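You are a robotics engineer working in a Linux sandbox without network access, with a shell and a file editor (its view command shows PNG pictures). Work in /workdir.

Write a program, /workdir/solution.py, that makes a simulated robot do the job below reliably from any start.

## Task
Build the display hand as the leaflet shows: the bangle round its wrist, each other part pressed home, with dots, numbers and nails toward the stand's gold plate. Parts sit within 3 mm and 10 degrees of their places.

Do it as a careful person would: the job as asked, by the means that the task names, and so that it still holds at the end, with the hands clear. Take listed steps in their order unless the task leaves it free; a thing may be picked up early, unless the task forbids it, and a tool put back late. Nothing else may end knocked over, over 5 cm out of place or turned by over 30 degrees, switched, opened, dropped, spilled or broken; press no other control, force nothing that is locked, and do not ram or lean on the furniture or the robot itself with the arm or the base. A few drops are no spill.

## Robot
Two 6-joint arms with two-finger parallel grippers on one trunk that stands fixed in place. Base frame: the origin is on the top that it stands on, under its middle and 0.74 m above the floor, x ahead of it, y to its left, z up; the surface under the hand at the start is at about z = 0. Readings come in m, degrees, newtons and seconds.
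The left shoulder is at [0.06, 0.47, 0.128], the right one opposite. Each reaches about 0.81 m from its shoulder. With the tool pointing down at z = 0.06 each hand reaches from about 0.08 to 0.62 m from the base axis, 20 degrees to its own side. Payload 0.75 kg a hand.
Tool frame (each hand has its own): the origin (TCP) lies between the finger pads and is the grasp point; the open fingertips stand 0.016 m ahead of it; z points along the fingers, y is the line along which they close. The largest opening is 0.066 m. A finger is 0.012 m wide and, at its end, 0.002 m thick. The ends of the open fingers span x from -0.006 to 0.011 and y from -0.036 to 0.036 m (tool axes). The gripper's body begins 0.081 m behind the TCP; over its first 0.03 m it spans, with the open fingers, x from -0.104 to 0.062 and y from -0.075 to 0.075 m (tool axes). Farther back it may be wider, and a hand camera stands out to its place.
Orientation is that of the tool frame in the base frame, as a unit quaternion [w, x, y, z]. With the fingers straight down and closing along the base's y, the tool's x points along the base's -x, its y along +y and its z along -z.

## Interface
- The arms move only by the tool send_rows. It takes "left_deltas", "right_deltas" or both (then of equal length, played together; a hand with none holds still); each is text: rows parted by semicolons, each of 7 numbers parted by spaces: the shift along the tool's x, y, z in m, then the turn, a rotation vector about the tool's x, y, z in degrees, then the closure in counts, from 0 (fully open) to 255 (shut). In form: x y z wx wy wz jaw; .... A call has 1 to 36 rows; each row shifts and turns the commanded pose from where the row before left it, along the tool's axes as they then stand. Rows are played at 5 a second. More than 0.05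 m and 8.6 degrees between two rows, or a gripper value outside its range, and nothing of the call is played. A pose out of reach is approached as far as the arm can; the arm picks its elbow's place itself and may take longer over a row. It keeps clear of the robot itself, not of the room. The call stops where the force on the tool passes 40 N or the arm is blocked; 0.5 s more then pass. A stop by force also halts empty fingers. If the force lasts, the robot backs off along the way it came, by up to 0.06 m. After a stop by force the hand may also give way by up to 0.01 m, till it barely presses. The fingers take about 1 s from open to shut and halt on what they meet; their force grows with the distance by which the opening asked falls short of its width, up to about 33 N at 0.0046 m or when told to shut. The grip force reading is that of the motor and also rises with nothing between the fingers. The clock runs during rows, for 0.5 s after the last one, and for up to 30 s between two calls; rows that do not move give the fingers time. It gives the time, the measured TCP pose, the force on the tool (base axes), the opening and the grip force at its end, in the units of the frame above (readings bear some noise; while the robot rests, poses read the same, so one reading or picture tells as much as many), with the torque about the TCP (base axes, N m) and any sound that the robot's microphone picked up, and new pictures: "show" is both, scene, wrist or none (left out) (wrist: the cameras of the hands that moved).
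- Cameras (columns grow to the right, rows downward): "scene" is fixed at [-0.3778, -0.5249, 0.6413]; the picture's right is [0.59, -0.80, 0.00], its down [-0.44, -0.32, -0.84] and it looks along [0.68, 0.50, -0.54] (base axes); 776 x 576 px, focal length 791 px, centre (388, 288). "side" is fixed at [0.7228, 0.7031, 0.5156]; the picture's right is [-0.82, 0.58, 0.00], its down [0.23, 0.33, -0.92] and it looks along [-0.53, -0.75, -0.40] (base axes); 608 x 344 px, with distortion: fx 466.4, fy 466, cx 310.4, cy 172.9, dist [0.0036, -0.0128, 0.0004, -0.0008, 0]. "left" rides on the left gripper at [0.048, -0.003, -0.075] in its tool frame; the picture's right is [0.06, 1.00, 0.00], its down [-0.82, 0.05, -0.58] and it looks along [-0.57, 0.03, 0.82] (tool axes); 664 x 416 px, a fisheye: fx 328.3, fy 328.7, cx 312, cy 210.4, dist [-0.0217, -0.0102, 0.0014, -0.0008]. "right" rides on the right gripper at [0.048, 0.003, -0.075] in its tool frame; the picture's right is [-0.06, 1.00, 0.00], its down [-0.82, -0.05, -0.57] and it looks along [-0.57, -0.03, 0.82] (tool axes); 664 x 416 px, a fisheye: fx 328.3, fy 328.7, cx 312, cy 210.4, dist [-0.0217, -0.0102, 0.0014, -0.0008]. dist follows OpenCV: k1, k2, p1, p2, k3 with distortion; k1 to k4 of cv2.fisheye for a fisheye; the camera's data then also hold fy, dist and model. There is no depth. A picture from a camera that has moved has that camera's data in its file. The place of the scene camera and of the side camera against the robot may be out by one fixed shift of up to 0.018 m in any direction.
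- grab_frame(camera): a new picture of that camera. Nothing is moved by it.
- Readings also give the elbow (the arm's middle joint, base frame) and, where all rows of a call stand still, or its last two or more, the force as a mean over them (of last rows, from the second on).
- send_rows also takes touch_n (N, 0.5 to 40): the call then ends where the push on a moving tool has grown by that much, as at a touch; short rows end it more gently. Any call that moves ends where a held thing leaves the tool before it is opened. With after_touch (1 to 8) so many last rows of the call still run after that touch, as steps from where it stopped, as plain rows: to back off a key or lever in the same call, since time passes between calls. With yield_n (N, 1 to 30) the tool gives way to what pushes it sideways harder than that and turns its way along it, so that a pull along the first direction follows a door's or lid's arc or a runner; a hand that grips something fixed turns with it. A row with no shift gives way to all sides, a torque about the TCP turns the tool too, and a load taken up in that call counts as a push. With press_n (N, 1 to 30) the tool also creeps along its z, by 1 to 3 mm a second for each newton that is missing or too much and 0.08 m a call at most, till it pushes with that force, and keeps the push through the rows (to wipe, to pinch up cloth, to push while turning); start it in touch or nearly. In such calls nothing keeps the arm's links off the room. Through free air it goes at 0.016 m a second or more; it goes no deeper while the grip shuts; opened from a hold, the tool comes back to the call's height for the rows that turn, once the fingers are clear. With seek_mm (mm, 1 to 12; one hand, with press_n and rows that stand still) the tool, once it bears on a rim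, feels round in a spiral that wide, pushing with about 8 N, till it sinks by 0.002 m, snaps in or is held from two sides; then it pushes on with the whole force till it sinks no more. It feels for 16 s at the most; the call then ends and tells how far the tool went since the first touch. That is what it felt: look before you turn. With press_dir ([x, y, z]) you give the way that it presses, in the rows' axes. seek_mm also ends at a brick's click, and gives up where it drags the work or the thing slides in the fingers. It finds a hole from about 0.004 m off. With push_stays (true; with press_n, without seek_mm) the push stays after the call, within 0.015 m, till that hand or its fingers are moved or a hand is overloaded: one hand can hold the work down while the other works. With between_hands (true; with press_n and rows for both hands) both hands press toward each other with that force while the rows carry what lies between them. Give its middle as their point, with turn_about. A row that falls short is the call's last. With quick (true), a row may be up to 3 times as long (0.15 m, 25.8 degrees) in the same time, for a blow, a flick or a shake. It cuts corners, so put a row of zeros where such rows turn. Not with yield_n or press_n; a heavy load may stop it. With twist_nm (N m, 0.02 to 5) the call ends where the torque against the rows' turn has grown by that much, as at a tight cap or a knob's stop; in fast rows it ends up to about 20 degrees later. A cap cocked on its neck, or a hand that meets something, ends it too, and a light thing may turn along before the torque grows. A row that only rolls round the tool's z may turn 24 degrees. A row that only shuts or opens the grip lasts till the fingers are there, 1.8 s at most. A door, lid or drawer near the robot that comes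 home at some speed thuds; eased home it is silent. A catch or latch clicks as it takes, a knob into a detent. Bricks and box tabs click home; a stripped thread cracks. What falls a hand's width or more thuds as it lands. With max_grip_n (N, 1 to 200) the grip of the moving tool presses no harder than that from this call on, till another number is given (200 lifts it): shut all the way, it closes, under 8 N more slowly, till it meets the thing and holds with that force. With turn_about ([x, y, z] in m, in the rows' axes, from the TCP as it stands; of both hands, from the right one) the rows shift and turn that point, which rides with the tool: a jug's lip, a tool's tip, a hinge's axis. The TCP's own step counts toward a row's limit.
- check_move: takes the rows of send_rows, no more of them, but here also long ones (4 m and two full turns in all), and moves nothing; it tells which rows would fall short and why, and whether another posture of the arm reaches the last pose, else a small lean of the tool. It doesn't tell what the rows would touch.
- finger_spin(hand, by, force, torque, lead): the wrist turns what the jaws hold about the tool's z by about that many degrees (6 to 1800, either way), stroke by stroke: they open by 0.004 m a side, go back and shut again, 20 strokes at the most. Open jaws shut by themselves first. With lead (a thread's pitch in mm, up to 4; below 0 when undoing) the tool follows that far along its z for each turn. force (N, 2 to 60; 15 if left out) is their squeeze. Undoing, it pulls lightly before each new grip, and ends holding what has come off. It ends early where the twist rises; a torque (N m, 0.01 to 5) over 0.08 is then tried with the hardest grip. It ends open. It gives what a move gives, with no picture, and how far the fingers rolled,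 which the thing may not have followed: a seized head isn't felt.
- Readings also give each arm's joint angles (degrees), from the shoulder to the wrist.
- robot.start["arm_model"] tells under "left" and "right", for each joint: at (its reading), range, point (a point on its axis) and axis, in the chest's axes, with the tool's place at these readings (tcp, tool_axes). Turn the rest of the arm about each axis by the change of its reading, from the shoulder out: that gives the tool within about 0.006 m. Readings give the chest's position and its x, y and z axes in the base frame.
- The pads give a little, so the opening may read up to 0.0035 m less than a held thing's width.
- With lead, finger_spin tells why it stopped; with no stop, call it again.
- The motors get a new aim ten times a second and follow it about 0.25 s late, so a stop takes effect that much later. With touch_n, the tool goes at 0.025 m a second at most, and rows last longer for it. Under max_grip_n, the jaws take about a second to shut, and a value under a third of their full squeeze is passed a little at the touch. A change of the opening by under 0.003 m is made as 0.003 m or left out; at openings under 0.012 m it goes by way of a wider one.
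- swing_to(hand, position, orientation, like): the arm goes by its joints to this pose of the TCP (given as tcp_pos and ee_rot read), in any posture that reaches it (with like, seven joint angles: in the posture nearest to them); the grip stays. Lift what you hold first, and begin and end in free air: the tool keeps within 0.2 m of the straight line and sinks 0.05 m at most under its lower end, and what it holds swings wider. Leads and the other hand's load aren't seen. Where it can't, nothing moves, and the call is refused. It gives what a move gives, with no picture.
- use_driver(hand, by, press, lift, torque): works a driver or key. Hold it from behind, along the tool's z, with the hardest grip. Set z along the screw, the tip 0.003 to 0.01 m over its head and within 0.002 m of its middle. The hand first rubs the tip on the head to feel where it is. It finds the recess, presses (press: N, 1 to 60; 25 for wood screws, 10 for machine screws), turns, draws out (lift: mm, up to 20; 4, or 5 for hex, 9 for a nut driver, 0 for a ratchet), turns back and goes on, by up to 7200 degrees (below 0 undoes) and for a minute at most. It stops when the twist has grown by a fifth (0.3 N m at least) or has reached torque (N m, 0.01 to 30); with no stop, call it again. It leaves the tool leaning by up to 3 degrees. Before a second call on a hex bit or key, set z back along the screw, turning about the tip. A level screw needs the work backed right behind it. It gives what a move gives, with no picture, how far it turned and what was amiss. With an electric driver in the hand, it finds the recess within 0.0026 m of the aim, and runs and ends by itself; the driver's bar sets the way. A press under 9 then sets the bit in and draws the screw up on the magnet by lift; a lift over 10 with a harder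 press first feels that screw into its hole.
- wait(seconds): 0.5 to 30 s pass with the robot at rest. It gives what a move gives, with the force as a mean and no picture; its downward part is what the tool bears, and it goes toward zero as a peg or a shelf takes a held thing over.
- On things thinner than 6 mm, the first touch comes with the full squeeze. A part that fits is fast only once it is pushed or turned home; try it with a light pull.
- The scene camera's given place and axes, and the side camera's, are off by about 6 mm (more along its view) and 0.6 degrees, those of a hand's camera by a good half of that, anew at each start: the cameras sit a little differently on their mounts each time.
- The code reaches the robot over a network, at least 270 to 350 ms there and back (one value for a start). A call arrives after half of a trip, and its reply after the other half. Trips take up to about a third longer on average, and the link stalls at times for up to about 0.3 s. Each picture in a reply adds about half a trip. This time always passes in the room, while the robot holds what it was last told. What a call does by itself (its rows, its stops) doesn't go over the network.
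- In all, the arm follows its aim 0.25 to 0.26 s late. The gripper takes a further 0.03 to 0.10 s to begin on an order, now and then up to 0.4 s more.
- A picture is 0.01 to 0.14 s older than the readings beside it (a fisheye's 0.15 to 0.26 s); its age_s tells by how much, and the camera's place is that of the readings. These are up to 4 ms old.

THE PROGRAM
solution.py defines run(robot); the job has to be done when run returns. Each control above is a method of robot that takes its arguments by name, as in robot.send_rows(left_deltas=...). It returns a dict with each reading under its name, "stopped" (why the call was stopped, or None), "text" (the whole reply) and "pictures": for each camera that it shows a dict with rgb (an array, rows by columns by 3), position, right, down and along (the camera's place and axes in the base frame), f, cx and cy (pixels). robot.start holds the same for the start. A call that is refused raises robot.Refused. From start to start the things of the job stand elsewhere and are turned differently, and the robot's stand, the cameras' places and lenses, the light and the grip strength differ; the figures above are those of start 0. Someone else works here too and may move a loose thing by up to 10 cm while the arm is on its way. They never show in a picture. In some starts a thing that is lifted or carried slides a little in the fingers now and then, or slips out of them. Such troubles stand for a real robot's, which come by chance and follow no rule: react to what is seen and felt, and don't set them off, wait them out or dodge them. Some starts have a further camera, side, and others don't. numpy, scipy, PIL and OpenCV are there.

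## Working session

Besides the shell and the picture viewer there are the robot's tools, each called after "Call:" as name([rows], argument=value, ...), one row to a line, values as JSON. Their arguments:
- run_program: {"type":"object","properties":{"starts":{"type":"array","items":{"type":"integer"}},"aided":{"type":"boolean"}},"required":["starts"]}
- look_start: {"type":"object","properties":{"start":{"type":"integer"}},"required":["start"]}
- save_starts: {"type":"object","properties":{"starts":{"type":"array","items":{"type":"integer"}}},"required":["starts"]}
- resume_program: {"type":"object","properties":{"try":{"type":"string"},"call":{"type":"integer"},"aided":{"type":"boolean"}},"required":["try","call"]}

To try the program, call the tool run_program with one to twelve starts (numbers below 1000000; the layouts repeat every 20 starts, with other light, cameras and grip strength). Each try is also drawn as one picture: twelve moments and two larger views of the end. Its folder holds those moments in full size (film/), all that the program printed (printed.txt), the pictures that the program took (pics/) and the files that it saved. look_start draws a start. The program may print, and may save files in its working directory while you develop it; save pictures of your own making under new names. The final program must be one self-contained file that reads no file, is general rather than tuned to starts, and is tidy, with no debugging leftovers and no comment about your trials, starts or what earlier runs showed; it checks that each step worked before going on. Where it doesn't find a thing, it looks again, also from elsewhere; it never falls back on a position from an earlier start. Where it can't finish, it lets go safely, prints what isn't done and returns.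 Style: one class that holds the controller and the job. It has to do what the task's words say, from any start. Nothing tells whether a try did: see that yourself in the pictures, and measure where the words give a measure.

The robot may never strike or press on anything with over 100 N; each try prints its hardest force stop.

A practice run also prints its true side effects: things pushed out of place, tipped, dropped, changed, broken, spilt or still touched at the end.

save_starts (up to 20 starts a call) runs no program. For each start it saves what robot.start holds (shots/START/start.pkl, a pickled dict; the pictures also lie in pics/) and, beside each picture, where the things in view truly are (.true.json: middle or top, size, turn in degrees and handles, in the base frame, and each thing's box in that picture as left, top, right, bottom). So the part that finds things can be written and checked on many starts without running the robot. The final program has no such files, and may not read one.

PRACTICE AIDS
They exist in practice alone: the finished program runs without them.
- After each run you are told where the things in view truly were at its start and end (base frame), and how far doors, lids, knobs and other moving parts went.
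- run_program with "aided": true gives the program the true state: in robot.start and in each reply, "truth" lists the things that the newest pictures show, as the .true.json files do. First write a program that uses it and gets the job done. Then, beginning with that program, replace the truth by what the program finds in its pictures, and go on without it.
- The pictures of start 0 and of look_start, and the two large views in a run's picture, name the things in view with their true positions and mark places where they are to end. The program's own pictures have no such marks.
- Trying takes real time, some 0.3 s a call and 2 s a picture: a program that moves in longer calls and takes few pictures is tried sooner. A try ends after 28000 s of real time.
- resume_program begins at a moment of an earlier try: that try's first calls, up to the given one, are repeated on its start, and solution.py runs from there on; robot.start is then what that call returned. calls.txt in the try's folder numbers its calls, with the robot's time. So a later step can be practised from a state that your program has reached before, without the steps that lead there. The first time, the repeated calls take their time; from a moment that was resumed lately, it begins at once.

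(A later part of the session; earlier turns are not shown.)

```bash
cd /workdir && cat src/c_vision.py src/d_misc.py
```

```text
# ---------------------------------------------------------------- pictures

def view_of(picture):
    rgb = cv2.GaussianBlur(picture["rgb"].astype(np.float32), (0, 0), 0.7)
    red, green, blue = np.moveaxis(rgb, 2, 0)
    light = 0.3 * red + 0.5 * green + 0.2 * blue
    tones = np.dstack([light, (red - blue) / (light + 15), (red - 2 * green + blue) / (light + 15)])
    soft = cv2.GaussianBlur(tones, (0, 0), 2)
    scale = np.dstack([2 / (soft[..., 0] + 25), np.full(light.shape + (2,), 2.0)]).astype(np.float32)
    return Record(
        rgb=rgb, tones=tones, slopes=[np.gradient(soft, axis=axis) * scale for axis in (1, 0)],
        focal=np.array([picture["f"], picture["fy"]]), bend=np.array(picture["dist"][:4]),
        centre=np.array([picture["cx"], picture["cy"]]), size=np.array(light.shape[::-1]),
        hidden=np.zeros(light.shape, np.uint8))


def project(view, points):
    """Fisheye pixels of points in the camera's frame."""
    aside = np.maximum(np.hypot(points[..., 0], points[..., 1]), 1e-9)
    angle = np.arctan2(aside, points[..., 2])
    bent = angle * np.polyval(np.r_[view.bend[::-1], 1], np.minimum(angle ** 2, 2))
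    return points[..., :2] * (bent / aside)[..., None] * view.focal + view.centre


def rays_of(view, pixels):
    flat = (np.asarray(pixels, float) - view.centre) / view.focal
    angle = bent = np.maximum(np.linalg.norm(flat, axis=-1, keepdims=True), 1e-9)
    for _ in range(8):
        angle = bent / np.polyval(np.r_[view.bend[::-1], 1], angle ** 2)
    return np.concatenate([flat * np.sin(angle) / bent, np.cos(angle)], -1)


def lookup(image, pixels):
    return cv2.remap(image, np.asarray(pixels, np.float32), None, cv2.INTER_LINEAR,
                     borderMode=cv2.BORDER_REPLICATE)


def in_sight(view, pixels):
    column, row = np.moveaxis(np.clip(pixels.round().astype(int), 0, view.size - 1), -1, 0)
    return (np.all((pixels > 3) & (pixels < view.size - 4), -1) & (view.hidden[row, column] == 0)
            & (np.linalg.norm(pixels - view.centre, axis=-1) < 330))


def pierced(hull, eye, points):
    """For the rays from an eye through points: how far past each one they enter a convex body."""
    length = np.linalg.norm(points - eye, axis=1)
    rays = (points - eye) / length[:, None]
    toward = hull.middle - eye
    past = np.full(len(points), np.inf)
    near = toward @ toward - (rays @ toward) ** 2 < (hull.radius + MM) ** 2
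    if near.any():
        rate = rays[near] @ hull.planes[:, :3].T
        at = (0.4 * MM - hull.planes @ np.r_[eye, 1]) / np.where(rate == 0, 1e-9, rate)
        enter, leave = np.where(rate < 0, at, -1).max(1), np.where(rate >= 0, at, 9).min(1)
        past[near] = np.where((enter < leave) & (leave > 0), enter - length[near], np.inf)
    return past


def showing(shape, pose, others, points, piece, skin):
    """Which points of a shape are neither hidden nor, being skin, seen against more skin."""
    clear = np.ones(len(points), bool)
    for other, place in [(shape, pose)] + others:
        back = inverse(place)
        local = apply(back @ pose, points)
        for number, hull in other.hulls:
            past = pierced(hull, back[:3, 3], local)
            lost = (past < -2 * MM) | (past < 1) & skin & hull.skin
            clear &= ~lost | (other is shape) & (piece == number)
    return clear


def outline(view, shape, pose, others, gap=3.0):
    """Points along those edges of a shape that the camera sees, a gap of pixels apart."""
    sight = inverse(pose)[:3, 3] - shape.start
    one, other = (np.sum(normal * sight, 1) >= 0 for normal in (shape.one, shape.other))
    cue = np.where(one != other, shape.outline, UNSEEN)
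    cue = np.where((cue == UNSEEN) & (one | other), shape.crease, cue)
    edge = np.flatnonzero(cue != UNSEEN)
    ends = project(view, apply(pose, [shape.start[edge], shape.end[edge]]))
    length = np.minimum(np.linalg.norm(ends[1] - ends[0], axis=1), 400)
    marks = np.arange(gap / 2, length.sum(), gap)
    index = np.searchsorted(length.cumsum(), marks)
    edge, share = edge[index], (length.cumsum()[index] - marks) / length[index]
    along = shape.end[edge] - shape.start[edge]
    points = shape.end[edge] - share[:, None] * along
    keep = in_sight(view, project(view, apply(pose, points)))
    keep[keep] = showing(shape, pose, others, points[keep], shape.piece[edge[keep]],
                         cue[edge[keep]] == SKIN)
    out = shape.out[edge]
    crease = (one & other)[edge] & np.any(shape.one != shape.other, 1)[edge]
    out[crease] = shape.one[edge[crease]] * (1, 1, 0)
    return Record(points=points[keep], along=along[keep], out=out[keep], cue=cue[edge[keep]])


def drawn(view, edges, pose):
    """The edge points' pixels, their outward normals and their motion with a step of the pose."""
    points = apply(pose, edges.points)
    pixels = project(view, points)
    rates = np.stack([project(view, points + 1e-5 * axis) - pixels for axis in pose[:3, :3].T], -1)
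    rates /= 1e-5
    normals = unit(np.einsum("nij,nj->ni", rates, edges.along))[:, ::-1] * (1, -1)
    normals *= np.where(np.einsum("ni,nij,nj->n", normals, rates, edges.out) < 0, -1, 1)[:, None]
    return pixels, normals, np.concatenate([rates, np.cross(edges.points[:, None], rates)], -1)


def contrast(change, cue):
    """How well changes of tone (points by tries by 3) agree with each point's cue."""
    size = np.sqrt(np.square(change) @ np.array([1, 1, 3], np.float32))
    return CUES[cue, :1] * size + np.einsum("nmk,nk->nm", change, CUES[cue, 1:])


def nearest_edges(view, pixels, normals, cue, reach):
    """For each point: how far along its normal the likeliest edge lies, and how clear that is."""
    steps = np.arange(-reach - 3, reach + 3.1, 0.5)
    line = pixels[:, None] + normals[:, None] * steps[:, None]
    tones = sum(lookup(view.tones, line + k * normals[:, None, ::-1] * (1, -1)) for k in (-1, 0, 1)) / 3
    change = 2 * gaussian_filter1d(tones, 1.5, axis=1, order=1)
    change[..., 0] /= uniform_filter1d(tones[..., 0], 9, axis=1) + 25
    fit = contrast(change, cue)
    before, here, after = fit[:, :-2], fit[:, 1:-1], fit[:, 2:]
    steps = steps[1:-1]
    peaks = (here >= before) & (here > after) & (here > 0) & (np.abs(steps) <= reach)
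    score = np.sqrt(here * peaks) * np.exp(-0.5 * (steps / (0.8 * reach)) ** 2)
    best = np.arange(len(pixels)), score.argmax(1)
    bow = np.minimum(before + after - 2 * here, -1e-9)[best]
    offsets = steps[best[1]] + 0.5 * np.clip(0.5 * (before - after)[best] / bow, -1, 1)
    return offsets, np.clip((here[best] - 0.012) / 0.04, 0, 1) * peaks[best]


def evidence(view, drawing, cue, steps):
    """How well a drawn outline lies on edges after each of some small steps of its pose."""
    pixels, normals, rates = drawing
    spots = (pixels[:, None] + np.swapaxes(rates @ steps.T, 1, 2)).astype(np.float32)
    change = sum(lookup(slope, spots) * part[:, None, None].astype(np.float32)
                 for slope, part in zip(view.slopes, normals.T))
    return np.tanh(np.maximum(contrast(change, cue), 0) / 0.05).mean(0)


def thinned(edges, most):
    few = slice(None, None, len(edges.cue) // most + 1)
    return Record(**{key: value[few] for key, value in vars(edges).items()})


def rough_fit(view, edges, pose, prior, spread):
    """The pose near this one whose outline lies best on edges, by a narrowing random search."""
    drawing = drawn(view, edges, pose)
    metric = np.einsum("nij,nik->jk", drawing[2], drawing[2]) / len(edges.cue)
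    stiffness = np.linalg.inv(spread)
    random = np.random.default_rng(0)
    best = np.zeros((1, 6))
    for width in (60, 10, 5, 2.5):
        root = np.linalg.cholesky(np.linalg.inv(stiffness / 1.5 + metric / width ** 2))
        tries = np.r_[best, best[random.integers(len(best), size=400)]
                      + random.normal(size=(400, 6)) @ root.T]
        away = tries + step_to(prior, pose)
        cost = 0.004 * np.sum(away @ stiffness * away, 1) - evidence(view, drawing, edges.cue, tries)
        best = tries[np.argsort(cost)[:16]]
    return moved(pose, best[0])


def fine_fit(view, edges, pose, prior, spread, reaches):
    """Pulls the outline onto the edges. It may also lie a little outside or inside them all round."""
    stiffness = np.linalg.inv(spread)
    swell = 0.0
    for reach in reaches:
        pixels, normals, rates = drawn(view, edges, pose)
        offsets, clear = nearest_edges(view, pixels + swell * normals, normals, edges.cue, reach)
        slope = np.c_[np.einsum("ni,nij->nj", normals, rates), np.ones(len(pixels))]
        offsets, step = offsets + swell, np.r_[np.zeros(6), swell]
        for scale in (reach, reach / 2, reach / 3):
            miss = offsets - slope @ step
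            weight = clear / (1 + (miss / max(scale, 0.8)) ** 2) ** 2
            info, pull = (slope.T * weight) @ slope, (slope.T * weight) @ offsets
            info[6, 6] += 1 / 0.3 ** 2
            held = np.r_[stiffness @ step_to(prior, pose), 0]
            step = np.linalg.solve(info + np.pad(stiffness, (0, 1)), pull - held)
        fit = Record(
            at=pose, pose=moved(pose, step[:6]), count=len(pixels),
            info=info[:6, :6] - np.outer(info[6, :6], info[6, :6]) / info[6, 6],
            pull=pull[:6] - info[6, :6] * pull[6] / info[6, 6],
            quality=np.mean(np.minimum(2 * clear, 1) * np.exp(-0.5 * (offsets - slope @ step) ** 2)))
        pose, swell = fit.pose, step[6]
    return fit


def match(view, shape, prior, spread, others):
    """Fits a shape's pose in the camera's frame to the picture; None if too little of it shows."""
    pose = prior
    edges = outline(view, shape, pose, others, 5.0)
    if len(edges.cue) < 8:
        return None
    rates = drawn(view, edges, pose)[2]
    if np.einsum("nij,jk,nik->n", rates, spread, rates).mean() > 3 ** 2:
        pose = rough_fit(view, thinned(edges, 80), pose, prior, spread)
    for reaches in ((5, 4), (3, 2, 2)):
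        edges = outline(view, shape, pose, others)
        if len(edges.cue) < 12:
            return None
        fit = fine_fit(view, edges, pose, prior, spread, reaches)
        pose = fit.pose
    return fit


def colouring(view, part, points):
    """How like a part's own colour the picture is at points (spots by tries by 3) before the camera."""
    pixels = project(view, points)
    size = np.linalg.norm(part.tint)
    way = part.tint / size
    off = lookup(view.tones, pixels)[..., 1:] - part.tint
    off = np.hypot(off @ way / (0.1 + 0.4 * size), off @ (way[::-1] * (1, -1)) / (0.1 + 0.15 * size))
    return np.mean(np.exp(-0.5 * off ** 2) * in_sight(view, pixels), 0)


def marking(view, mark, pose):
    """How plainly a mark shows: above 1 if it is there. Where it is out of sight, 0.5."""
    points = apply(pose, mark.points)
    pixels = project(view, points)
    if not in_sight(view, pixels).all() or unit(points[0].mean(0)) @ pose[:3, :3] @ mark.facing > -0.3:
        return 0.5
    tones = lookup(view.tones, pixels)
    level = tones / (tones[0, :, 0].mean() + 25, 1, 1) @ CUES[mark.cue, 1:]
    return (np.median(level[1:], 1).min() - np.percentile(level[0], 20)) / mark.strength


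def scan(view, camera, part, rests, centre, radius, count):
    """The likeliest poses of a part that is in one of its rests somewhere round a point."""
    size = np.ptp(part.shape.cloud[:, :2], axis=0).max()
    cell = 24 * MM if size < 30 * MM else 39 * MM
    shifts = np.array(list(product(*[np.linspace(-cell / 2, cell / 2, 13)] * 2, [0])))
    back, found = inverse(camera), []
    for x, y in product(np.arange(-radius, radius + cell / 2, cell), repeat=2):
        for rest in rests if np.hypot(x, y) < radius + cell else []:
            place = shifted(rest, (centre[0] + x, centre[1] + y, 0))
            colour = colouring(view, part, apply(back, apply(place, part.spots)[:, None] + shifts))
            if colour.max() < 0.3:
                continue
            edges = thinned(outline(view, part.shape, back @ place, []), 60)
            if len(edges.cue) > 10:
                score = np.sqrt(colour) * evidence(view, drawn(view, edges, back @ place), edges.cue,
                                                   np.c_[shifts @ rest[:3, :3], 0 * shifts])
                found.append((score.max(), shifted(place, shifts[score.argmax()])))
    best = []
    for score, pose in sorted(found, key=lambda option: -option[0]):
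        if len(best) < count and score > 0.2 and all(
                np.abs(step_to(pose, other) / ([cell / 2] * 3 + [1] * 3)).max() > 1 for other in best):
            best.append(pose)
    return best
# ---------------------------------------------------------------- readings and distances

def tool_reading(reply, hand):
    turn = Rotation.from_quat(np.roll(reply[hand + "_ee_rot"], -1))
    return frame(reply[hand + "_tcp_pos"], turn.as_rotvec())


def camera_reading(picture):
    return from_axes([picture[key] for key in ("right", "down", "along")], picture["position"])


def clearance(pose, bulk, cloud):
    """The least distance of convex bodies at a pose from a cloud of points and from the trays."""
    least = 0.05
    for hull, place in bulk:
        place = pose @ place
        near = cloud[np.sum((cloud - apply(place, hull.middle)) ** 2, 1) < (hull.radius + least) ** 2]
        if len(near):
            depth = apply(inverse(place), near) @ hull.planes[:, :3].T + hull.planes[:, 3]
            least = min(least, depth.max(1).min())
        least = min(least, apply(place, hull.corners)[:, 2].min() - FLOOR)
    return least
```

```bash
cd /workdir && head -c 29000 src/e_core.py
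```

```text
# ---------------------------------------------------------------- the job

FLOOR = 4 * MM
ROOM = 15 * MM
WOBBLE = doubt(0.4, 0.4, 0.4, 0.15, 0.15, 0.15)
SHAPE_ERROR = doubt(0.15, 0.15, 0.2, 0.25, 0.25, 0.4)
GAP = 6 * MM  # over a seat's mouth, where a part is lined up; it arrives twice as high
# The jaws' play on each side before the grip and after it.
SPARE = {"wrist": (7 * MM, 3 * MM), "bangle": (3.5 * MM, 2.2 * MM), "palm": (7 * MM, 4 * MM),
         "finger": (6 * MM, 2.5 * MM), "nail": (6 * MM, 2.5 * MM)}
LIFT = 17 * MM
# Where a part is aimed, try after try: steps along its x and y, and a turn in degrees.
AIMS = ((0, 0, 0), (0, 0, 0), (-1, 0, 0), (1, 0, 0), (0, 0, 0), (0, 1, 0), (0, -1, 0), (0, 0, 6), (0, 0, -6))
UP = np.array([0.0, 0.0, 1.0])
U = np.array([MM] * 3 + [DEG] * 3)  #dbg
TRUNK = np.concatenate([oval(z, radius, x=x, corners=16) for z, radius, x in (
    (20, 47, 0), (50, 47, 0), (80, 40, 0), (110, 30, -5), (150, 25, -15), (190, 25, -25))]) * MM


class Builder:
    def __init__(self, robot):
        self.robot = robot
        self.parts = part_list()
        self.arms = {}
        self.nodes = {}
        self.cov = np.zeros((0, 0))
        self.found = set()
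        self.last_seen = {}
        self.homes = {}
        self.bounds = np.array([0.35, 0.3, 0.35])  # of the work: ahead, to the left, to the right
        self.shunned = []
        self.built = []
        for hand in ("left", "right"):
            self.set_up(hand, robot.start)

    def set_up(self, hand, start):
        chain = chain_of(start, hand)
        arm = self.arms[hand] = Record(
            chain=chain, joints=chain.rest, bias=np.zeros(6), anchored=False, load=None, grasp=None,
            snapped=False,
            rising=LAG_RISING.copy(), falling=LAG_FALLING.copy(), opening=OPENING,
            mount=inverse(tool_reading(start, hand)) @ camera_reading(start["pictures"][hand]))
        self.place(hand + " base", None, chain.shoulder, doubt(4, 4, 2, 0.5, 0.5, 0.5))
        self.place(hand + " joints", hand + " base", None, np.diag(JOINT_ERROR ** 2))
        self.place(hand + " tool", hand + " joints", np.eye(4), WOBBLE)
        self.place(hand + " camera", hand + " tool", arm.mount, doubt(3.5, 3.5, 3.5, 0.5, 0.5, 0.5))
        self.place(hand + " jaws", hand + " tool", frame((1.05 * MM, 0.15 * MM, -0.27 * MM)),
                   doubt(0.4, 0.4, 0.4, 0.25, 0.25, 0.25))
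        self.take_in(hand, start)

    # ------------------------------------------------------------ where things are

    def place(self, name, parent, pose, spread):
        """Enters a frame afresh, with its pose on its parent and the doubt about that."""
        if name not in self.nodes:
            self.nodes[name] = Record(slot=slice(len(self.cov), len(self.cov) + 6))
            self.cov = np.pad(self.cov, (0, 6))
        node = self.nodes[name]
        node.parent, node.pose = parent, pose
        self.cov[node.slot] = self.cov[:, node.slot] = 0
        self.cov[node.slot, node.slot] = spread

    def loosen(self, name, spread):
        slot = self.nodes[name].slot
        self.cov[slot, slot] += spread

    def trace(self, name):
        """A frame's pose in the room, and its steps for each unknown of the filter."""
        if name is None:
            return np.eye(4), np.zeros((6, len(self.cov)))
        node = self.nodes[name]
        pose, own = node.pose, np.eye(6)
        if pose is None:
            arm = self.arms[name.split()[0]]
            pose, own = forward(arm.chain, arm.joints + arm.bias)
        above, rates = self.trace(node.parent)
        rates = adjoint(inverse(pose)) @ rates
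        rates[:, node.slot] += own
        return above @ pose, rates

    def between(self, origin, name):
        """The same as seen from another frame."""
        (start, start_rates), (end, end_rates) = self.trace(origin), self.trace(name)
        pose = inverse(start) @ end
        return pose, end_rates - adjoint(inverse(pose)) @ start_rates

    def pose(self, name, origin=None):
        return self.between(origin, name)[0]

    def hang(self, name, parent):
        """Lets a frame ride on another one from now on."""
        node = self.nodes[name]
        change = np.eye(len(self.cov))
        node.pose, change[node.slot] = self.between(parent, name)
        node.parent = parent
        self.cov = change @ self.cov @ change.T

    def spin(self, name, angle):
        """Turns the frame of a thing that looks alike both ways about its own z."""
        node, turn = self.nodes[name], upright(0, 0, 0, angle)
        node.pose = node.pose @ turn
        self.cov[node.slot] = adjoint(inverse(turn)) @ self.cov[node.slot]
        self.cov[:, node.slot] = self.cov[:, node.slot] @ adjoint(inverse(turn)).T

    def fuse(self, origin, name, fit, error=SHAPE_ERROR):
        """Takes in a measurement of one frame's pose as seen from another."""
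        done = np.zeros(len(self.cov))
        for _ in range(2):
            pose, rates = self.between(origin, name)
            spread = rates @ self.cov @ rates.T + error
            gain = self.cov @ rates.T @ np.linalg.inv(np.eye(6) + fit.info @ spread)
            change = gain @ (fit.pull + fit.info @ (step_to(pose, fit.at) + rates @ done)) - done
            done += change
            for key, node in self.nodes.items():
                if node.pose is None:
                    self.arms[key.split()[0]].bias += change[node.slot]
                else:
                    node.pose = moved(node.pose, change[node.slot])
        self.cov -= gain @ fit.info @ rates @ self.cov
        self.cov = (self.cov + self.cov.T) / 2

    def known(self):
        """The parts whose places are known: those found, unless what they sit on is lost."""
        return [name for name in self.parts
                if name in self.found and ("stand" in self.found or name not in self.built)]

    # ------------------------------------------------------------ looking

    def photograph(self, hand):
        arm = self.arms[hand]
        picture = self.robot.grab_frame(camera=hand)["pictures"][hand]
        self.stand_at(hand, camera_reading(picture) @ inverse(arm.mount))
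        view = view_of(picture)
        view.hand, view.camera = hand, hand + " camera"
        self.dbg_view(view, picture)  #dbg
        fit = None if arm.load else self.fitted(view, hand + " jaws", shape=jaw_edges(arm.width))
        if fit is not None and fit.quality > 0.5:
            self.fuse(view.camera, hand + " jaws", fit)
        jaws = self.pose(hand + " jaws", view.camera)
        for side in (1, -1):
            corners = project(view, apply(jaws, jaw_shadow(arm.width, side)))
            cv2.fillPoly(view.hidden, [corners.round().astype(np.int32)], 1)
        arm.view = view
        return view

    def in_the_way(self, view, name):
        return [(self.parts[other].shape, self.pose(other, view.camera))
                for other in self.known() if other != name]

    def fitted(self, view, name, slack=0, shape=None):
        """Matches a thing where it is expected, allowing for some more doubt than the filter has."""
        pose, rates = self.between(view.camera, name)
        return match(view, shape or self.parts[name].shape, pose,
                     rates @ self.cov @ rates.T + SHAPE_ERROR + slack,
                     [] if shape else self.in_the_way(view, name))

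    def slack(self, name):
        """How a loose thing may have shifted unnoticed: in the jaws, on its seat or on the table."""
        parent = self.nodes[name].parent
        if parent is None:
            return doubt(5, 5, 0.5, 0.5, 0.5, 5)
        if parent in self.parts:
            return doubt(3, 3, 3, 4, 4, 0) if name == "bangle" else doubt(0.3, 0.3, 4, 1, 1, 0)
        if self.parts[name].kind == "nail":
            return doubt(0.5, 0.5, 5, 1.5, 1.5, 1.5)
        if self.parts[name].kind == "finger":
            return doubt(0, 0, 5, 0, 0, 1.5) + self.in_jaws(name, doubt(0.5, 0.3, 0, 1, 4, 0))
        return self.in_jaws(name, doubt(3, 0.3, 4, 3 if name == "bangle" else 1, 7, 4))

    def in_jaws(self, name, spread):
        """A doubt given along the jaws' axes at their tips, as a doubt about the held part."""
        carry = adjoint(inverse(self.nodes[name].pose) @ frame(PINCH))
        return carry @ spread @ carry.T

    def see(self, view, name):
        """True if a part shows about where it is expected, False if not, None if it is out of sight."""
        fit = self.fitted(view, name)
        if fit is not None and fit.quality < 0.8 and (name not in self.built or name == "bangle"):
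            other = self.fitted(view, name, self.slack(name))
            if other is not None and other.count > 35 and other.quality > max(fit.quality + 0.12, 0.58):
                self.note('  shifted', name, '%.2f -> %.2f' % (fit.quality, other.quality), step_to(self.pose(name, view.camera), other.pose) / U)  #dbg
                self.loosen(name, self.slack(name))
                fit = other
        self.dbg_fit(view, name, fit)  #dbg
        if fit is not None and fit.quality > 0.5:
            self.fuse(view.camera, name, fit)
            return True
        return None if fit is None or fit.count < 30 else False

    def see_held(self, view, name):
        """Where a held part's foot doesn't stand out, the rest tells only how far up or down it is."""
        shape, pose = self.parts[name].shape, self.pose(name, view.camera)
        plain, whole = (len(outline(view, shape, pose, others).cue)
                        for others in (self.in_the_way(view, name), []))
        if plain >= 0.8 * whole:
            self.loosen(name, self.in_jaws(name, doubt(0.4, 0.1, 0.4, 0.3, 0.8, 0.4)))
            return self.see(view, name)
        fit = self.fitted(view, name, doubt(0, 0, 5, 0, 0, 0))
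        self.dbg_fit(view, name, fit)  #dbg
        slid = step_to(pose, fit.pose)[2] if fit is not None and fit.quality > 0.55 else 0
        if abs(slid) > 1.8 * MM:
            self.note('  slid', name, '%.1f' % (slid / MM))  #dbg
            self.nodes[name].pose = self.nodes[name].pose @ frame(UP * slid)
        return None

    def look(self, hand, *needed):
        """Updates all that a hand's camera sees. A needed part that isn't there counts as lost."""
        view = self.photograph(hand)
        for name in self.known():
            see = self.see_held if name == self.arms[hand].load else self.see
            if see(view, name) is False and name in needed:
                self.found.remove(name)
                raise RuntimeError(f"the {name} is not where it was")
        return view

    # ------------------------------------------------------------ moving

    def stand_at(self, hand, tool):
        """Notes the arm's pose. Part of its error is new after a move, the more the longer that was."""
        arm, node = self.arms[hand], self.nodes[hand + " tool"]
        joints = backward(arm.chain, inverse(arm.chain.shoulder) @ tool, arm.joints)
        if joints is None:
            return
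        kept = np.exp(-np.linalg.norm(joints - getattr(arm, "before", joints)))
        node.pose = moved(np.eye(4), kept * step_to(np.eye(4), node.pose))
        self.cov[node.slot] *= kept
        self.cov[:, node.slot] *= kept
        self.cov[node.slot, node.slot] += (1 - kept ** 2) * WOBBLE
        arm.joints = arm.before = joints

    def take_in(self, hand, reply):
        arm = self.arms[hand]
        arm.joints = np.array(reply[hand + "_joint angles"])[JOINTS] * DEG
        arm.width = reply[hand + "_width"]
        arm.force = np.array(reply[hand + "_wrist_force"])
        arm.snapped |= "snap" in (reply.get("heard") or "")
        self.stand_at(hand, tool_reading(reply, hand))
        if reply["stopped"] or not arm.anchored:
            arm.asked, arm.anchored = arm.joints, False
        if reply["stopped"] or reply.get("heard"): self.note('  !', reply["stopped"], reply.get("heard"), 'F', arm.force, 'w %.1f' % (arm.width / MM))  #dbg
        if arm.load and arm.opening == 0 and arm.width < 0.4 * self.parts[arm.load].width:
            self.last_seen[arm.load] = self.pose(arm.load)
            self.found.remove(arm.load)
            arm.load = None
            raise RuntimeError("it slipped out of the jaws")

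    def jaws_at(self, hand, joints):
        arm = self.arms[hand]
        base, tool, jaws = (self.nodes[f"{hand} {key}"].pose for key in ("base", "tool", "jaws"))
        return base @ forward(arm.chain, joints + arm.bias)[0] @ tool @ jaws

    def joints_for(self, hand, pose, seed=None):
        """The readings at which the jaws truly stand at a pose; None if that is out of reach."""
        arm = self.arms[hand]
        base, tool, jaws = (self.nodes[f"{hand} {key}"].pose for key in ("base", "tool", "jaws"))
        joints = backward(arm.chain, inverse(base) @ pose @ inverse(tool @ jaws),
                          None if seed is None else seed + arm.bias)
        return None if joints is None else joints - arm.bias

    def reaches(self, hand, pose, seed=None):
        joints = self.joints_for(hand, pose, seed)
        return joints if allowed(self.arms[hand].chain, joints) else None

    def swing(self, hand, joints):
        """Goes to joint angles by the robot's own path; after that the command is known exactly."""
        arm = self.arms[hand]
        asked = joints + (arm.rising + arm.falling) / 2
        tool = arm.chain.shoulder @ forward(arm.chain, asked)[0]
        reply = self.robot.swing_to(
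            hand=hand, position=tool[:3, 3].tolist(), like=np.insert(asked / DEG, 2, 0).tolist(),
            orientation=np.roll(Rotation.from_matrix(tool[:3, :3]).as_quat(), 1).tolist())
        arm.asked, arm.anchored = asked, True
        self.take_in(hand, reply)

    def send(self, hand, commands, **options):
        """Plays joint commands as rows, with the jaws at the arm's opening."""
        arm = self.arms[hand]
        count = int(np.clip(round(255 * (1 - arm.opening / OPENING)), 0, 255))
        rows, last = [], forward(arm.chain, arm.asked)[0]
        for command in commands:
            step = step_to(last, forward(arm.chain, command)[0])
            pieces = int(max(np.linalg.norm(step[:3]) / 0.047, np.linalg.norm(step[3:]) / (8.2 * DEG)))
            for joints in np.linspace(arm.asked, command, pieces + 2)[1:]:
                tool = forward(arm.chain, joints)[0]
                step = step_to(last, tool) / [1, 1, 1, DEG, DEG, DEG]
                rows.append(" ".join(f"{value:.6f}" for value in step) + f" {count}")
                last = tool
            arm.asked = command
        for first in range(0, len(rows), 36):
            reply = self.robot.send_rows(**{hand + "_deltas": "; ".join(rows[first:first + 36])},
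                                         **options)
            self.take_in(hand, reply)
            if reply["stopped"]:
                return False
        return True

    def drive(self, hand, path):
        """Follows a path of joint angles through free air. Each command leads its joint by what
        friction and weight take from it, and that lead is learned from long moves."""
        arm = self.arms[hand]
        lead, last, run = np.clip(arm.asked - arm.joints, arm.falling, arm.rising), arm.joints, np.zeros(6)
        commands = []
        for joints in path:
            step = (joints - last) * (np.abs(joints - last) > 0.015 * DEG)
            last, run = last + step, run * (run * step >= 0) + step
            lead = np.select([run > 0, run < 0], [arm.rising, arm.falling], lead)
            commands.append(joints + lead)
        self.play(hand, commands)
        self.dbg_lag(hand, run)  #dbg
        for known, side in ((arm.rising, 1), (arm.falling, -1)):
            known += (side * run > 2 * DEG) * 0.5 * np.clip(arm.asked - arm.joints - known, -DEG, DEG)

    def play(self, hand, commands):
        if not self.send(hand, list(commands) + [commands[-1]]):
            raise RuntimeError("the hand met something")

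    def eased(self, start, end):
        """Shares of a move from rest to rest, one for each row."""
        step = step_to(start, end)
        rows = 1 + int(1.5 * max(np.linalg.norm(step[:3]) / 0.012, np.linalg.norm(step[3:]) / (7 * DEG)))
        return (1 - np.cos(np.linspace(0, np.pi, rows + 1)[1:])) / 2

    def line(self, hand, poses):
        """Joint angles that take the jaws in straight lines through poses."""
        joints, start, path = self.arms[hand].joints, self.pose(hand + " jaws"), []
        for end in poses:
            for share in self.eased(start, end):
                joints = self.joints_for(hand, moved(start, share * step_to(start, end)), joints)
                if joints is None:
                    raise RuntimeError("a move leads out of reach")
                path.append(joints)
            start = end
        return path

    def go(self, hand, *poses):
        self.drive(hand, self.line(hand, poses))

    def altered(self, hand, command, motion):
        """A joint command after a rigid motion of the jaws in the room."""
        command = self.joints_for(hand, motion @ self.jaws_at(hand, command), command)
        if command is None:
            raise RuntimeError("a move leads out of reach")
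        return command

    def dip(self, hand, command):
        """Rises over a command and comes down on it. The joints stick and slip by millimetres, but
        when they always come from the same side they always stop equally far from their command."""
        outward = self.pose(hand + " jaws")[:3, 3] - self.arms[hand].chain.shoulder[:3, 3]
        axes = np.array([UP, unit(np.cross(UP, outward))]) * MM
        self.play(hand, [self.altered(hand, command, frame(shift @ axes)) for shift in np.array(
            [(5, 0), (10, 3), (10, 5), (10, 5), (7.5, 3), (5, 1), (2.5, 0), (0, 0)])])

    def settle(self, hand, name, goal, within):
        """After a dip, dips again till a frame that rides on the jaws has stopped at a pose. The
        shoulder sticks most, so the last millimetres are made up by leaning the wrist a little."""
        for _ in range(8):
            pose = self.pose(name)
            miss, turn = goal[:3, 3] - pose[:3, 3], pose[:3, :3] @ step_to(pose, goal)[3:]
            self.note('  miss', name, miss / MM, turn / DEG)  #dbg
            level = abs(miss[2]) < 2.5 * MM
            if np.hypot(*miss[:2]) < within and level and np.abs(turn).max() < 1.3 * DEG:
                return
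            shift = miss * (0.85, 0.85, 0 if level else 0.7)
            lever = pose[:3, 3] - apply(self.pose(hand + " jaws"), WRIST)
            lean = np.cross(lever, shift * (1, 1, 0)) / (lever @ lever)
            motion = frame(pose[:3, 3] + shift, lean if np.abs(turn - lean).max() < DEG else turn)
            self.dip(hand, self.altered(hand, self.arms[hand].asked, motion @ frame(-pose[:3, 3])))

    def sink(self, hand, name, level, pace):
        """Goes on down after a dip till a frame has reached a height or is held up."""
        arm, stalls = self.arms[hand], 0
        for _ in range(30):
            height = self.pose(name)[2, 3]
            if height < level + 1 * MM or stalls > (1.7 * pace if arm.force[2] < 14 else 0) or arm.snapped:
                return
            step = np.clip(0.6 * (height - level), 1.3 * MM, pace)
            self.play(hand, [self.altered(hand, arm.asked, frame(-UP * step * share)) for share in (0.5, 1)])
            stalls = stalls + step if height - self.pose(name)[2, 3] < 0.25 * step else 0

    def bend(self, hand, joints, point):
        """What the joint commands must lead by for each newton of push straight down at a point."""
        arm = self.arms[hand]
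        tool, rates = forward(arm.chain, joints + arm.bias)
        tool = self.nodes[hand + " base"].pose @ tool
        spot = inverse(tool) @ frame(point)
        return -(adjoint(inverse(spot)) @ rates)[2] / STIFFNESS

    def push(self, hand, name, hopeless):
        """Presses a part down, harder and harder till it snaps home, then eases off."""
        arm = self.arms[hand]
        for _ in range(9):
            more = 4.5 * self.bend(hand, arm.joints, self.pose(name)[:3, 3])
            going = not arm.snapped and self.send(hand, [arm.asked + more * k for k in (0.5, 1, 1)])
            self.note('  push', step_to(self.seat(name), self.pose(name)) / U, 'F', arm.force, 'w %.1f' % (arm.width / MM))  #dbg
            if arm.snapped or not going or hopeless():
                break
        if arm.anchored:
            self.play(hand, np.linspace(arm.asked, arm.joints + (arm.rising + arm.falling) / 2, 4)[1:])

    def grip(self, hand, opening):
        arm = self.arms[hand]
        arm.opening = opening
        self.send(hand, [arm.asked])

    # ------------------------------------------------------------ keeping clear

    def obstacles(self, without=None):
        """Points on the robot's trunk and on all parts; a lost one counts where it was last seen."""
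        self.last_seen.update({name: self.pose(name) for name in self.known()})
        return np.concatenate([TRUNK] + [apply(pose, self.parts[name].shape.cloud)
                                         for name, pose in self.last_seen.items() if name != without])

    def beyond(self, points):
        """How far points lie outside the space over the work, where other things may stand."""
        (x, y, z), (ahead, left, right) = np.transpose(points), self.bounds
        aside = np.maximum(y - left, -y - right)
        return np.max([np.minimum(x - z / 3 - ahead, 0.28 - z), 0 * z,
                       np.min([aside, 0.08 + 0.7 * aside - z, 0.17 - z], 0)], 0)

    def stake_out(self):
        """The work reaches a little past the places where its parts were first found."""
        for name in self.found - set(self.homes):
            self.homes[name] = self.pose(name)
            x, y, _ = apply(self.homes[name], self.parts[name].shape.cloud).T
            self.bounds = np.maximum(self.bounds, np.max([x, y, -y], 1) + 0.055)

    def bulk(self, width, name=None, held=None):
        """The convex bodies that move with the jaws, each with its pose on them."""
        bodies = [(hull, np.eye(4)) for hull in gripper_hulls(width)]
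        if name:
            bodies += [(hull, held) for _, hull in self.parts[name].shape.hulls]
        return bodies

    def load_of(self, hand, width):
        """The same for a hand as it is: with what it holds, or else with the jaws at a width."""
        name = self.arms[hand].load
        if name is None:
            return self.bulk(width)
        return self.bulk(self.parts[name].width, name, self.pose(name, hand + " jaws"))

    def way_out(self, hand, pose, bulk, cloud):
        """Poses that lead the jaws in straight lines from this one into free air; None if none do.
        Straight up is best, but a deep slot is rather left sideways."""
        joints = self.reaches(hand, pose)
        if joints is None:
            return None
        least = min(clearance(pose, bulk, cloud) - 1 * MM, 2.5 * MM)
        homeward = self.arms[hand].chain.shoulder[:3, 3] - pose[:3, 3]
        around = sorted(unit(np.array([(np.cos(a), np.sin(a), 0.3) for a in np.arange(24) * np.pi / 12])),
                        key=lambda way: -way @ homeward)

        def run(start, way, longest, floor):
            for distance in np.arange(4, longest + 1, 4) * MM:
                there = shifted(start, way * distance)
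                room = clearance(there, bulk, cloud)
                if room < floor:
                    return None
                if room >= ROOM:
                    return there if self.reaches(hand, there, joints) is not None else None

        there = run(pose, UP, 48, least)
        if there is not None:
            return [there]
        starts = list(takewhile(
            lambda start: clearance(start, bulk, cloud) >= least and self.reaches(hand, start, joints) is not None,
            (shifted(pose, UP * rise * MM) for rise in range(0, 60, 4))))
        for start in starts[3::3] + starts[:1]:
            for floor in (clearance(start, bulk, cloud) - 0.5 * MM, least):
                for way in around + [UP, -pose[:3, 2]]:
                    there = run(start, way, 96, floor)
                    if there is not None:
                        return [start, there]
        return None

    def outside(self, hand, pose):
        """The way out from a pose for the jaws as they are."""
        arm = self.arms[hand]
        way = self.way_out(hand, pose, self.load_of(hand, arm.opening), self.obstacles(arm.load))
        return way or [shifted(pose, UP * 30 * MM)]

    def travel(self, hand, goal):
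        """Moves through free air to a pose of the jaws, round whatever stands between."""
        arm = self.arms[hand]
        if not arm.anchored:
            self.swing(hand, arm.joints)
        bulk, cloud = self.load_of(hand, max(arm.width, arm.opening)), self.obstacles(arm.load)
        ends = [(self.pose(hand + " jaws"), arm.joints), (goal, self.reaches(hand, goal))]
        if ends[1][1] is None:
            raise RuntimeError("a place is out of reach")
        least = min([clearance(pose, bulk, cloud) for pose, _ in ends] + [ROOM]) - 2 * MM
        outmost = max(self.beyond(apply(pose, EXTREMES)).max() for pose, _ in ends)
        detours = []
        for pose, joints in ends:
            home = unit((arm.chain.shoulder[:3, 3] - pose[:3, 3]) * (1, 1, 0))
            axes = np.array([home, np.cross(UP, home), UP]) * MM
            stops = [self.reaches(hand, shifted(pose, shift @ axes), joints) for shift in np.array([
                (0, 0, 30), (0, 0, 70), (0, 0, 130), (60, 0, 30), (110, 0, 70), (30, 80, 20),
                (30, -80, 20), (100, 100, 30), (100, -100, 30)])]
            detours.append([joints] + [stop for stop in stops if stop is not None])
        routes = [(arm.joints, first, second, ends[1][1]) for first, second in product(*detours)]
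        routes.sort(key=lambda route: np.linalg.norm(np.diff(route, axis=0)[:, :3], axis=1).sum())
        free = {}

        def leg_is_free(leg, start, end, spare):
            key = (leg, start.tobytes(), end.tobytes())
            if key not in free:
                steps = 2 + int(np.abs((end - start) * (1, 1, 1, 0.4, 0.4, 0.2)).max() / (1.2 * DEG))
                poses = ((self.jaws_at(hand, start + share * (end - start)), min(share, 1 - share, 0.25))
                         for share in np.linspace(0, 1, steps))
                free[key] = all(self.beyond(apply(pose, EXTREMES)).max() < outmost + 10 * MM
                                and clearance(pose, bulk, cloud) >= least + 4 * spare * share
                                for pose, share in poses)
            return free[key]

        for route in routes:
            legs = list(zip(route, route[1:]))
            spare = min(15 * MM, np.abs(route[2] - route[1])[:3].max() * 0.03)
            if all(leg_is_free(k, *legs[k], spare * (k == 1)) for k in (0, 2, 1)):
                break
        else:
            raise RuntimeError("no free way")
        path = []
        for start, end in legs:
            if np.any(start != end):
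                rows = 2 + int((2.5 if outmost else 1.4) * np.abs((end - start) / (5, 6, 7, 8, 8, 8)).max() / DEG)
                path += [start + (end - start) * (1 - np.cos(a)) / 2
                         for a in np.linspace(0, np.pi, rows + 1)[1:]]
        self.drive(hand, path)
```

```bash
cd /workdir && tail -c +29001 src/e_core.py; cat src/f_find.py
```

```text
    # ------------------------------------------------------------ finding

    def vantage(self, hand, point, distance, slope, azimuth):
        """Takes the camera to see a point from about that far, off the vertical and from that side."""
        arm = self.arms[hand]
        bulk, cloud = self.load_of(hand, OPENING), self.obstacles(arm.load)
        mount = self.pose(hand + " camera", hand + " jaws")[:3, 3]
        for less, turn, back in sorted(product((0, 12, 24), (0, 20, -20, 40, -40, 65, -65), (0, 40, 80)),
                                       key=lambda o: 2 * o[0] + abs(o[1]) + o[2] / 2):
            sight = pointing(azimuth + turn * DEG, (slope - less) * DEG)
            jaws = sight @ frame(turn=(0, 17 * DEG, 0))
            jaws[:3, 3] = point - (distance + back * MM) * sight[:3, 2] - jaws[:3, :3] @ mount
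            if (self.beyond(apply(jaws, EXTREMES)).max() <= max(0, self.beyond(point) - 0.04)
                    and self.reaches(hand, jaws) is not None and clearance(jaws, bulk, cloud) > 2 * ROOM):
                self.travel(hand, jaws)
                self.note('vantage', hand, point / MM, distance, slope - less, '%.0f' % (azimuth / DEG + turn), back)  #dbg
                return self.look(hand)
        return None

    def candidates(self, view, name, centre, radius):
        """Where a part may be in a picture: each place with its fit and a score."""
        part, camera, options = self.parts[name], self.pose(view.camera), []
        level = (4, 4, 4) if name in self.homes else (1.5, 0.3, 0.3)
        for pose in scan(view, camera, part, rests_of(part), centre, radius, 7 if name in DIGITS else 3):
            for aside, turn in ((3, 10), (1, 6)):
                self.place(name, None, pose, doubt(aside, aside, *level, turn))
                fit = self.fitted(view, name)
                if fit is None or fit.quality < 0.45:
                    break
                pose = camera @ fit.pose
                if name not in self.homes:
                    pose = upright(*pose[:2, 3], part.floor, yaw_of(pose))
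            else:
                colour = colouring(view, part, apply(fit.pose, part.spots)[:, None])[0]
                options.append(Record(name=name, fit=fit, pose=pose, spread=doubt(30, 30, *level, 10),
                                      score=fit.quality * min(1, colour + 0.3)))
        return options

    def discover(self, view, names, centre, radius):
        """Gives each part its own place among those in a picture. Returns the parts that got one."""
        taken = [self.pose(name)[:3, 3] for name in self.known() if name not in self.built]
        places, best = [], {}
        for name in names:
            for option in self.candidates(view, name, centre, radius):
                here = option.pose[:3, 3]
                if (option.score > 0.4 and (name not in self.homes or here[0] < self.bounds[0] + 0.035)
                        and all(np.linalg.norm(here - other) > 14 * MM for other in taken)):
                    if all(np.linalg.norm(here - other) > 16 * MM for other in places):
                        places.append(here)
                    key = names.index(name), np.linalg.norm(places - here, axis=1).argmin()
                    best[key] = max(option, best.get(key, option), key=lambda o: o.score)
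        scores = np.zeros((len(names), len(places)))
        for key, option in best.items():
            scores[key] = option.score
        self.note('  scores', [n[:3] for n in names], (scores * 100).astype(int).tolist())  #dbg
        pairs = [key for key in zip(*linear_sum_assignment(-scores)) if scores[key] > 0.6]
        chosen = [best[key] for key in pairs
                  if len(pairs) == len(names) or scores[key] == scores[:, key[1]].max()]
        for option in chosen:
            self.place(option.name, None, option.pose, option.spread)
            self.fuse(view.camera, option.name, option.fit)
            self.last_seen[option.name] = self.pose(option.name)
            self.dbg_fit(view, option.name, option.fit)  #dbg
        return [option.name for option in chosen]

    def line_up(self, view, names):
        """Small parts that were set out in a row all face across it, which tells their turn best.
        Returns the parts in groups that face alike."""
        kind = self.parts[names[0]].kind
        mates = np.array(names + [name for name in self.known()
                                  if self.parts[name].kind == kind and self.nodes[name].parent is None])
        spots = np.array([self.pose(name)[:2, 3] for name in mates])
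        row = max([np.abs((spots - a) @ (unit(b - a)[::-1] * (1, -1))) < 2.5 * MM
                   for a, b in combinations(spots, 2)], key=np.sum, default=[])
        if np.sum(row) < 3:
            return [[name] for name in names]
        along = np.linalg.svd(spots[row] - spots[row].mean(0))[2][0]
        votes = sum(self.pose(name)[:2, 0] * (1 if name in names else 5) for name in mates[row])
        yaw, lined = np.arctan2(*(along * np.sign(along @ votes))[::-1]), []
        for name in mates[row]:
            turn = wrapped(yaw - yaw_of(self.pose(name)))
            self.note('  row', name, '%.0f' % (turn / DEG))  #dbg
            if name not in self.homes or abs(wrapped(turn, np.pi)) < 25 * DEG:
                self.spin(name, turn)
                self.loosen(name, doubt(1, 1, 0, 0, 0, 40))
                self.fuse(view.camera, name, Record(at=self.pose(name, view.camera), pull=np.zeros(6),
                                                    info=np.diag([0, 0, 0, 0, 0, 1 / DEG ** 2])))
                self.see(view, name)
                lined += [name] * (name in names)
        return [lined] * bool(lined) + [[name] for name in names if name not in lined]

    def turn_to_front(self, view, names):
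        """Settles by their marks which way round parts stand that face alike. False if none show."""
        if self.parts[names[0]].mark is None:
            return True
        front, back = (np.mean([
            marking(view, self.parts[name].mark, self.pose(name, view.camera) @ upright(0, 0, 0, turn))
            for name in names]) for turn in (0, np.pi))
        self.note('  marks', names, '%.1f %.1f' % (front, back))  #dbg
        for name in names if back > front else []:
            self.spin(name, np.pi)
        return max(front, back) > max(1, 1.5 * min(front, back))

    def inspect(self, hand, names, glimpsed):
        """Looks at parts of one kind from near by, from side to side till all have shown their fronts."""
        centre = np.mean([self.last_seen[name][:3, 3] for name in glimpsed], 0)
        outward = centre - (self.arms[hand].chain.shoulder[:3, 3] if names == ["stand"] else 0)
        azimuth = np.arctan2(outward[1], outward[0]) / (1 if names == ["stand"] else 3)
        for turn in (0, 50, -50, 100, -100):
            view = self.vantage(hand, centre + UP * 20 * MM, 0.22, 42, azimuth + turn * DEG)
            missing = [name for name in names if name not in self.found]
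            seen = self.discover(view, missing, centre, 0.11) if view else []
            for group in self.line_up(view, seen) if seen else []:
                if self.turn_to_front(view, group):
                    self.found.update(map(str, group))
            if len(self.found & set(names)) >= len(glimpsed):
                return

    def locate(self, hand, name, others=()):
        """Searches from high up for a part, and on the way for others: where it is likely first."""
        side = 1 if hand == "left" else -1
        usual = (0.23, 0, 0) if name == "stand" else (0.27, 0.25 * side, 0)
        start = self.last_seen[name][:3, 3] * (1, 1, 0) if name in self.last_seen else np.array(usual)
        around = [(0.13 * np.cos(a), 0.13 * np.sin(a), 0) for a in np.arange(6) * np.pi / 3]
        for spot in np.clip(start + np.array([(0, 0, 0)] + around), (0.1, -1, 0), (self.bounds[0], 1, 0)):
            if name in self.found:
                break
            outward = spot - self.arms[hand].chain.shoulder[:3, 3]
            view = self.vantage(hand, spot, 0.34, 22, np.arctan2(outward[1], outward[0] + 0.1))
            missing = [other for other in self.parts
                       if other in (name, *others) and other not in self.found]
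            glimpsed = self.discover(view, missing, spot, 0.17) if view else []
            for kind in dict.fromkeys(self.parts[other].kind for other in glimpsed):
                self.inspect(hand, *([other for other in group if self.parts[other].kind == kind]
                                     for group in (missing, glimpsed)))
            self.stake_out()
        return name in self.found
```

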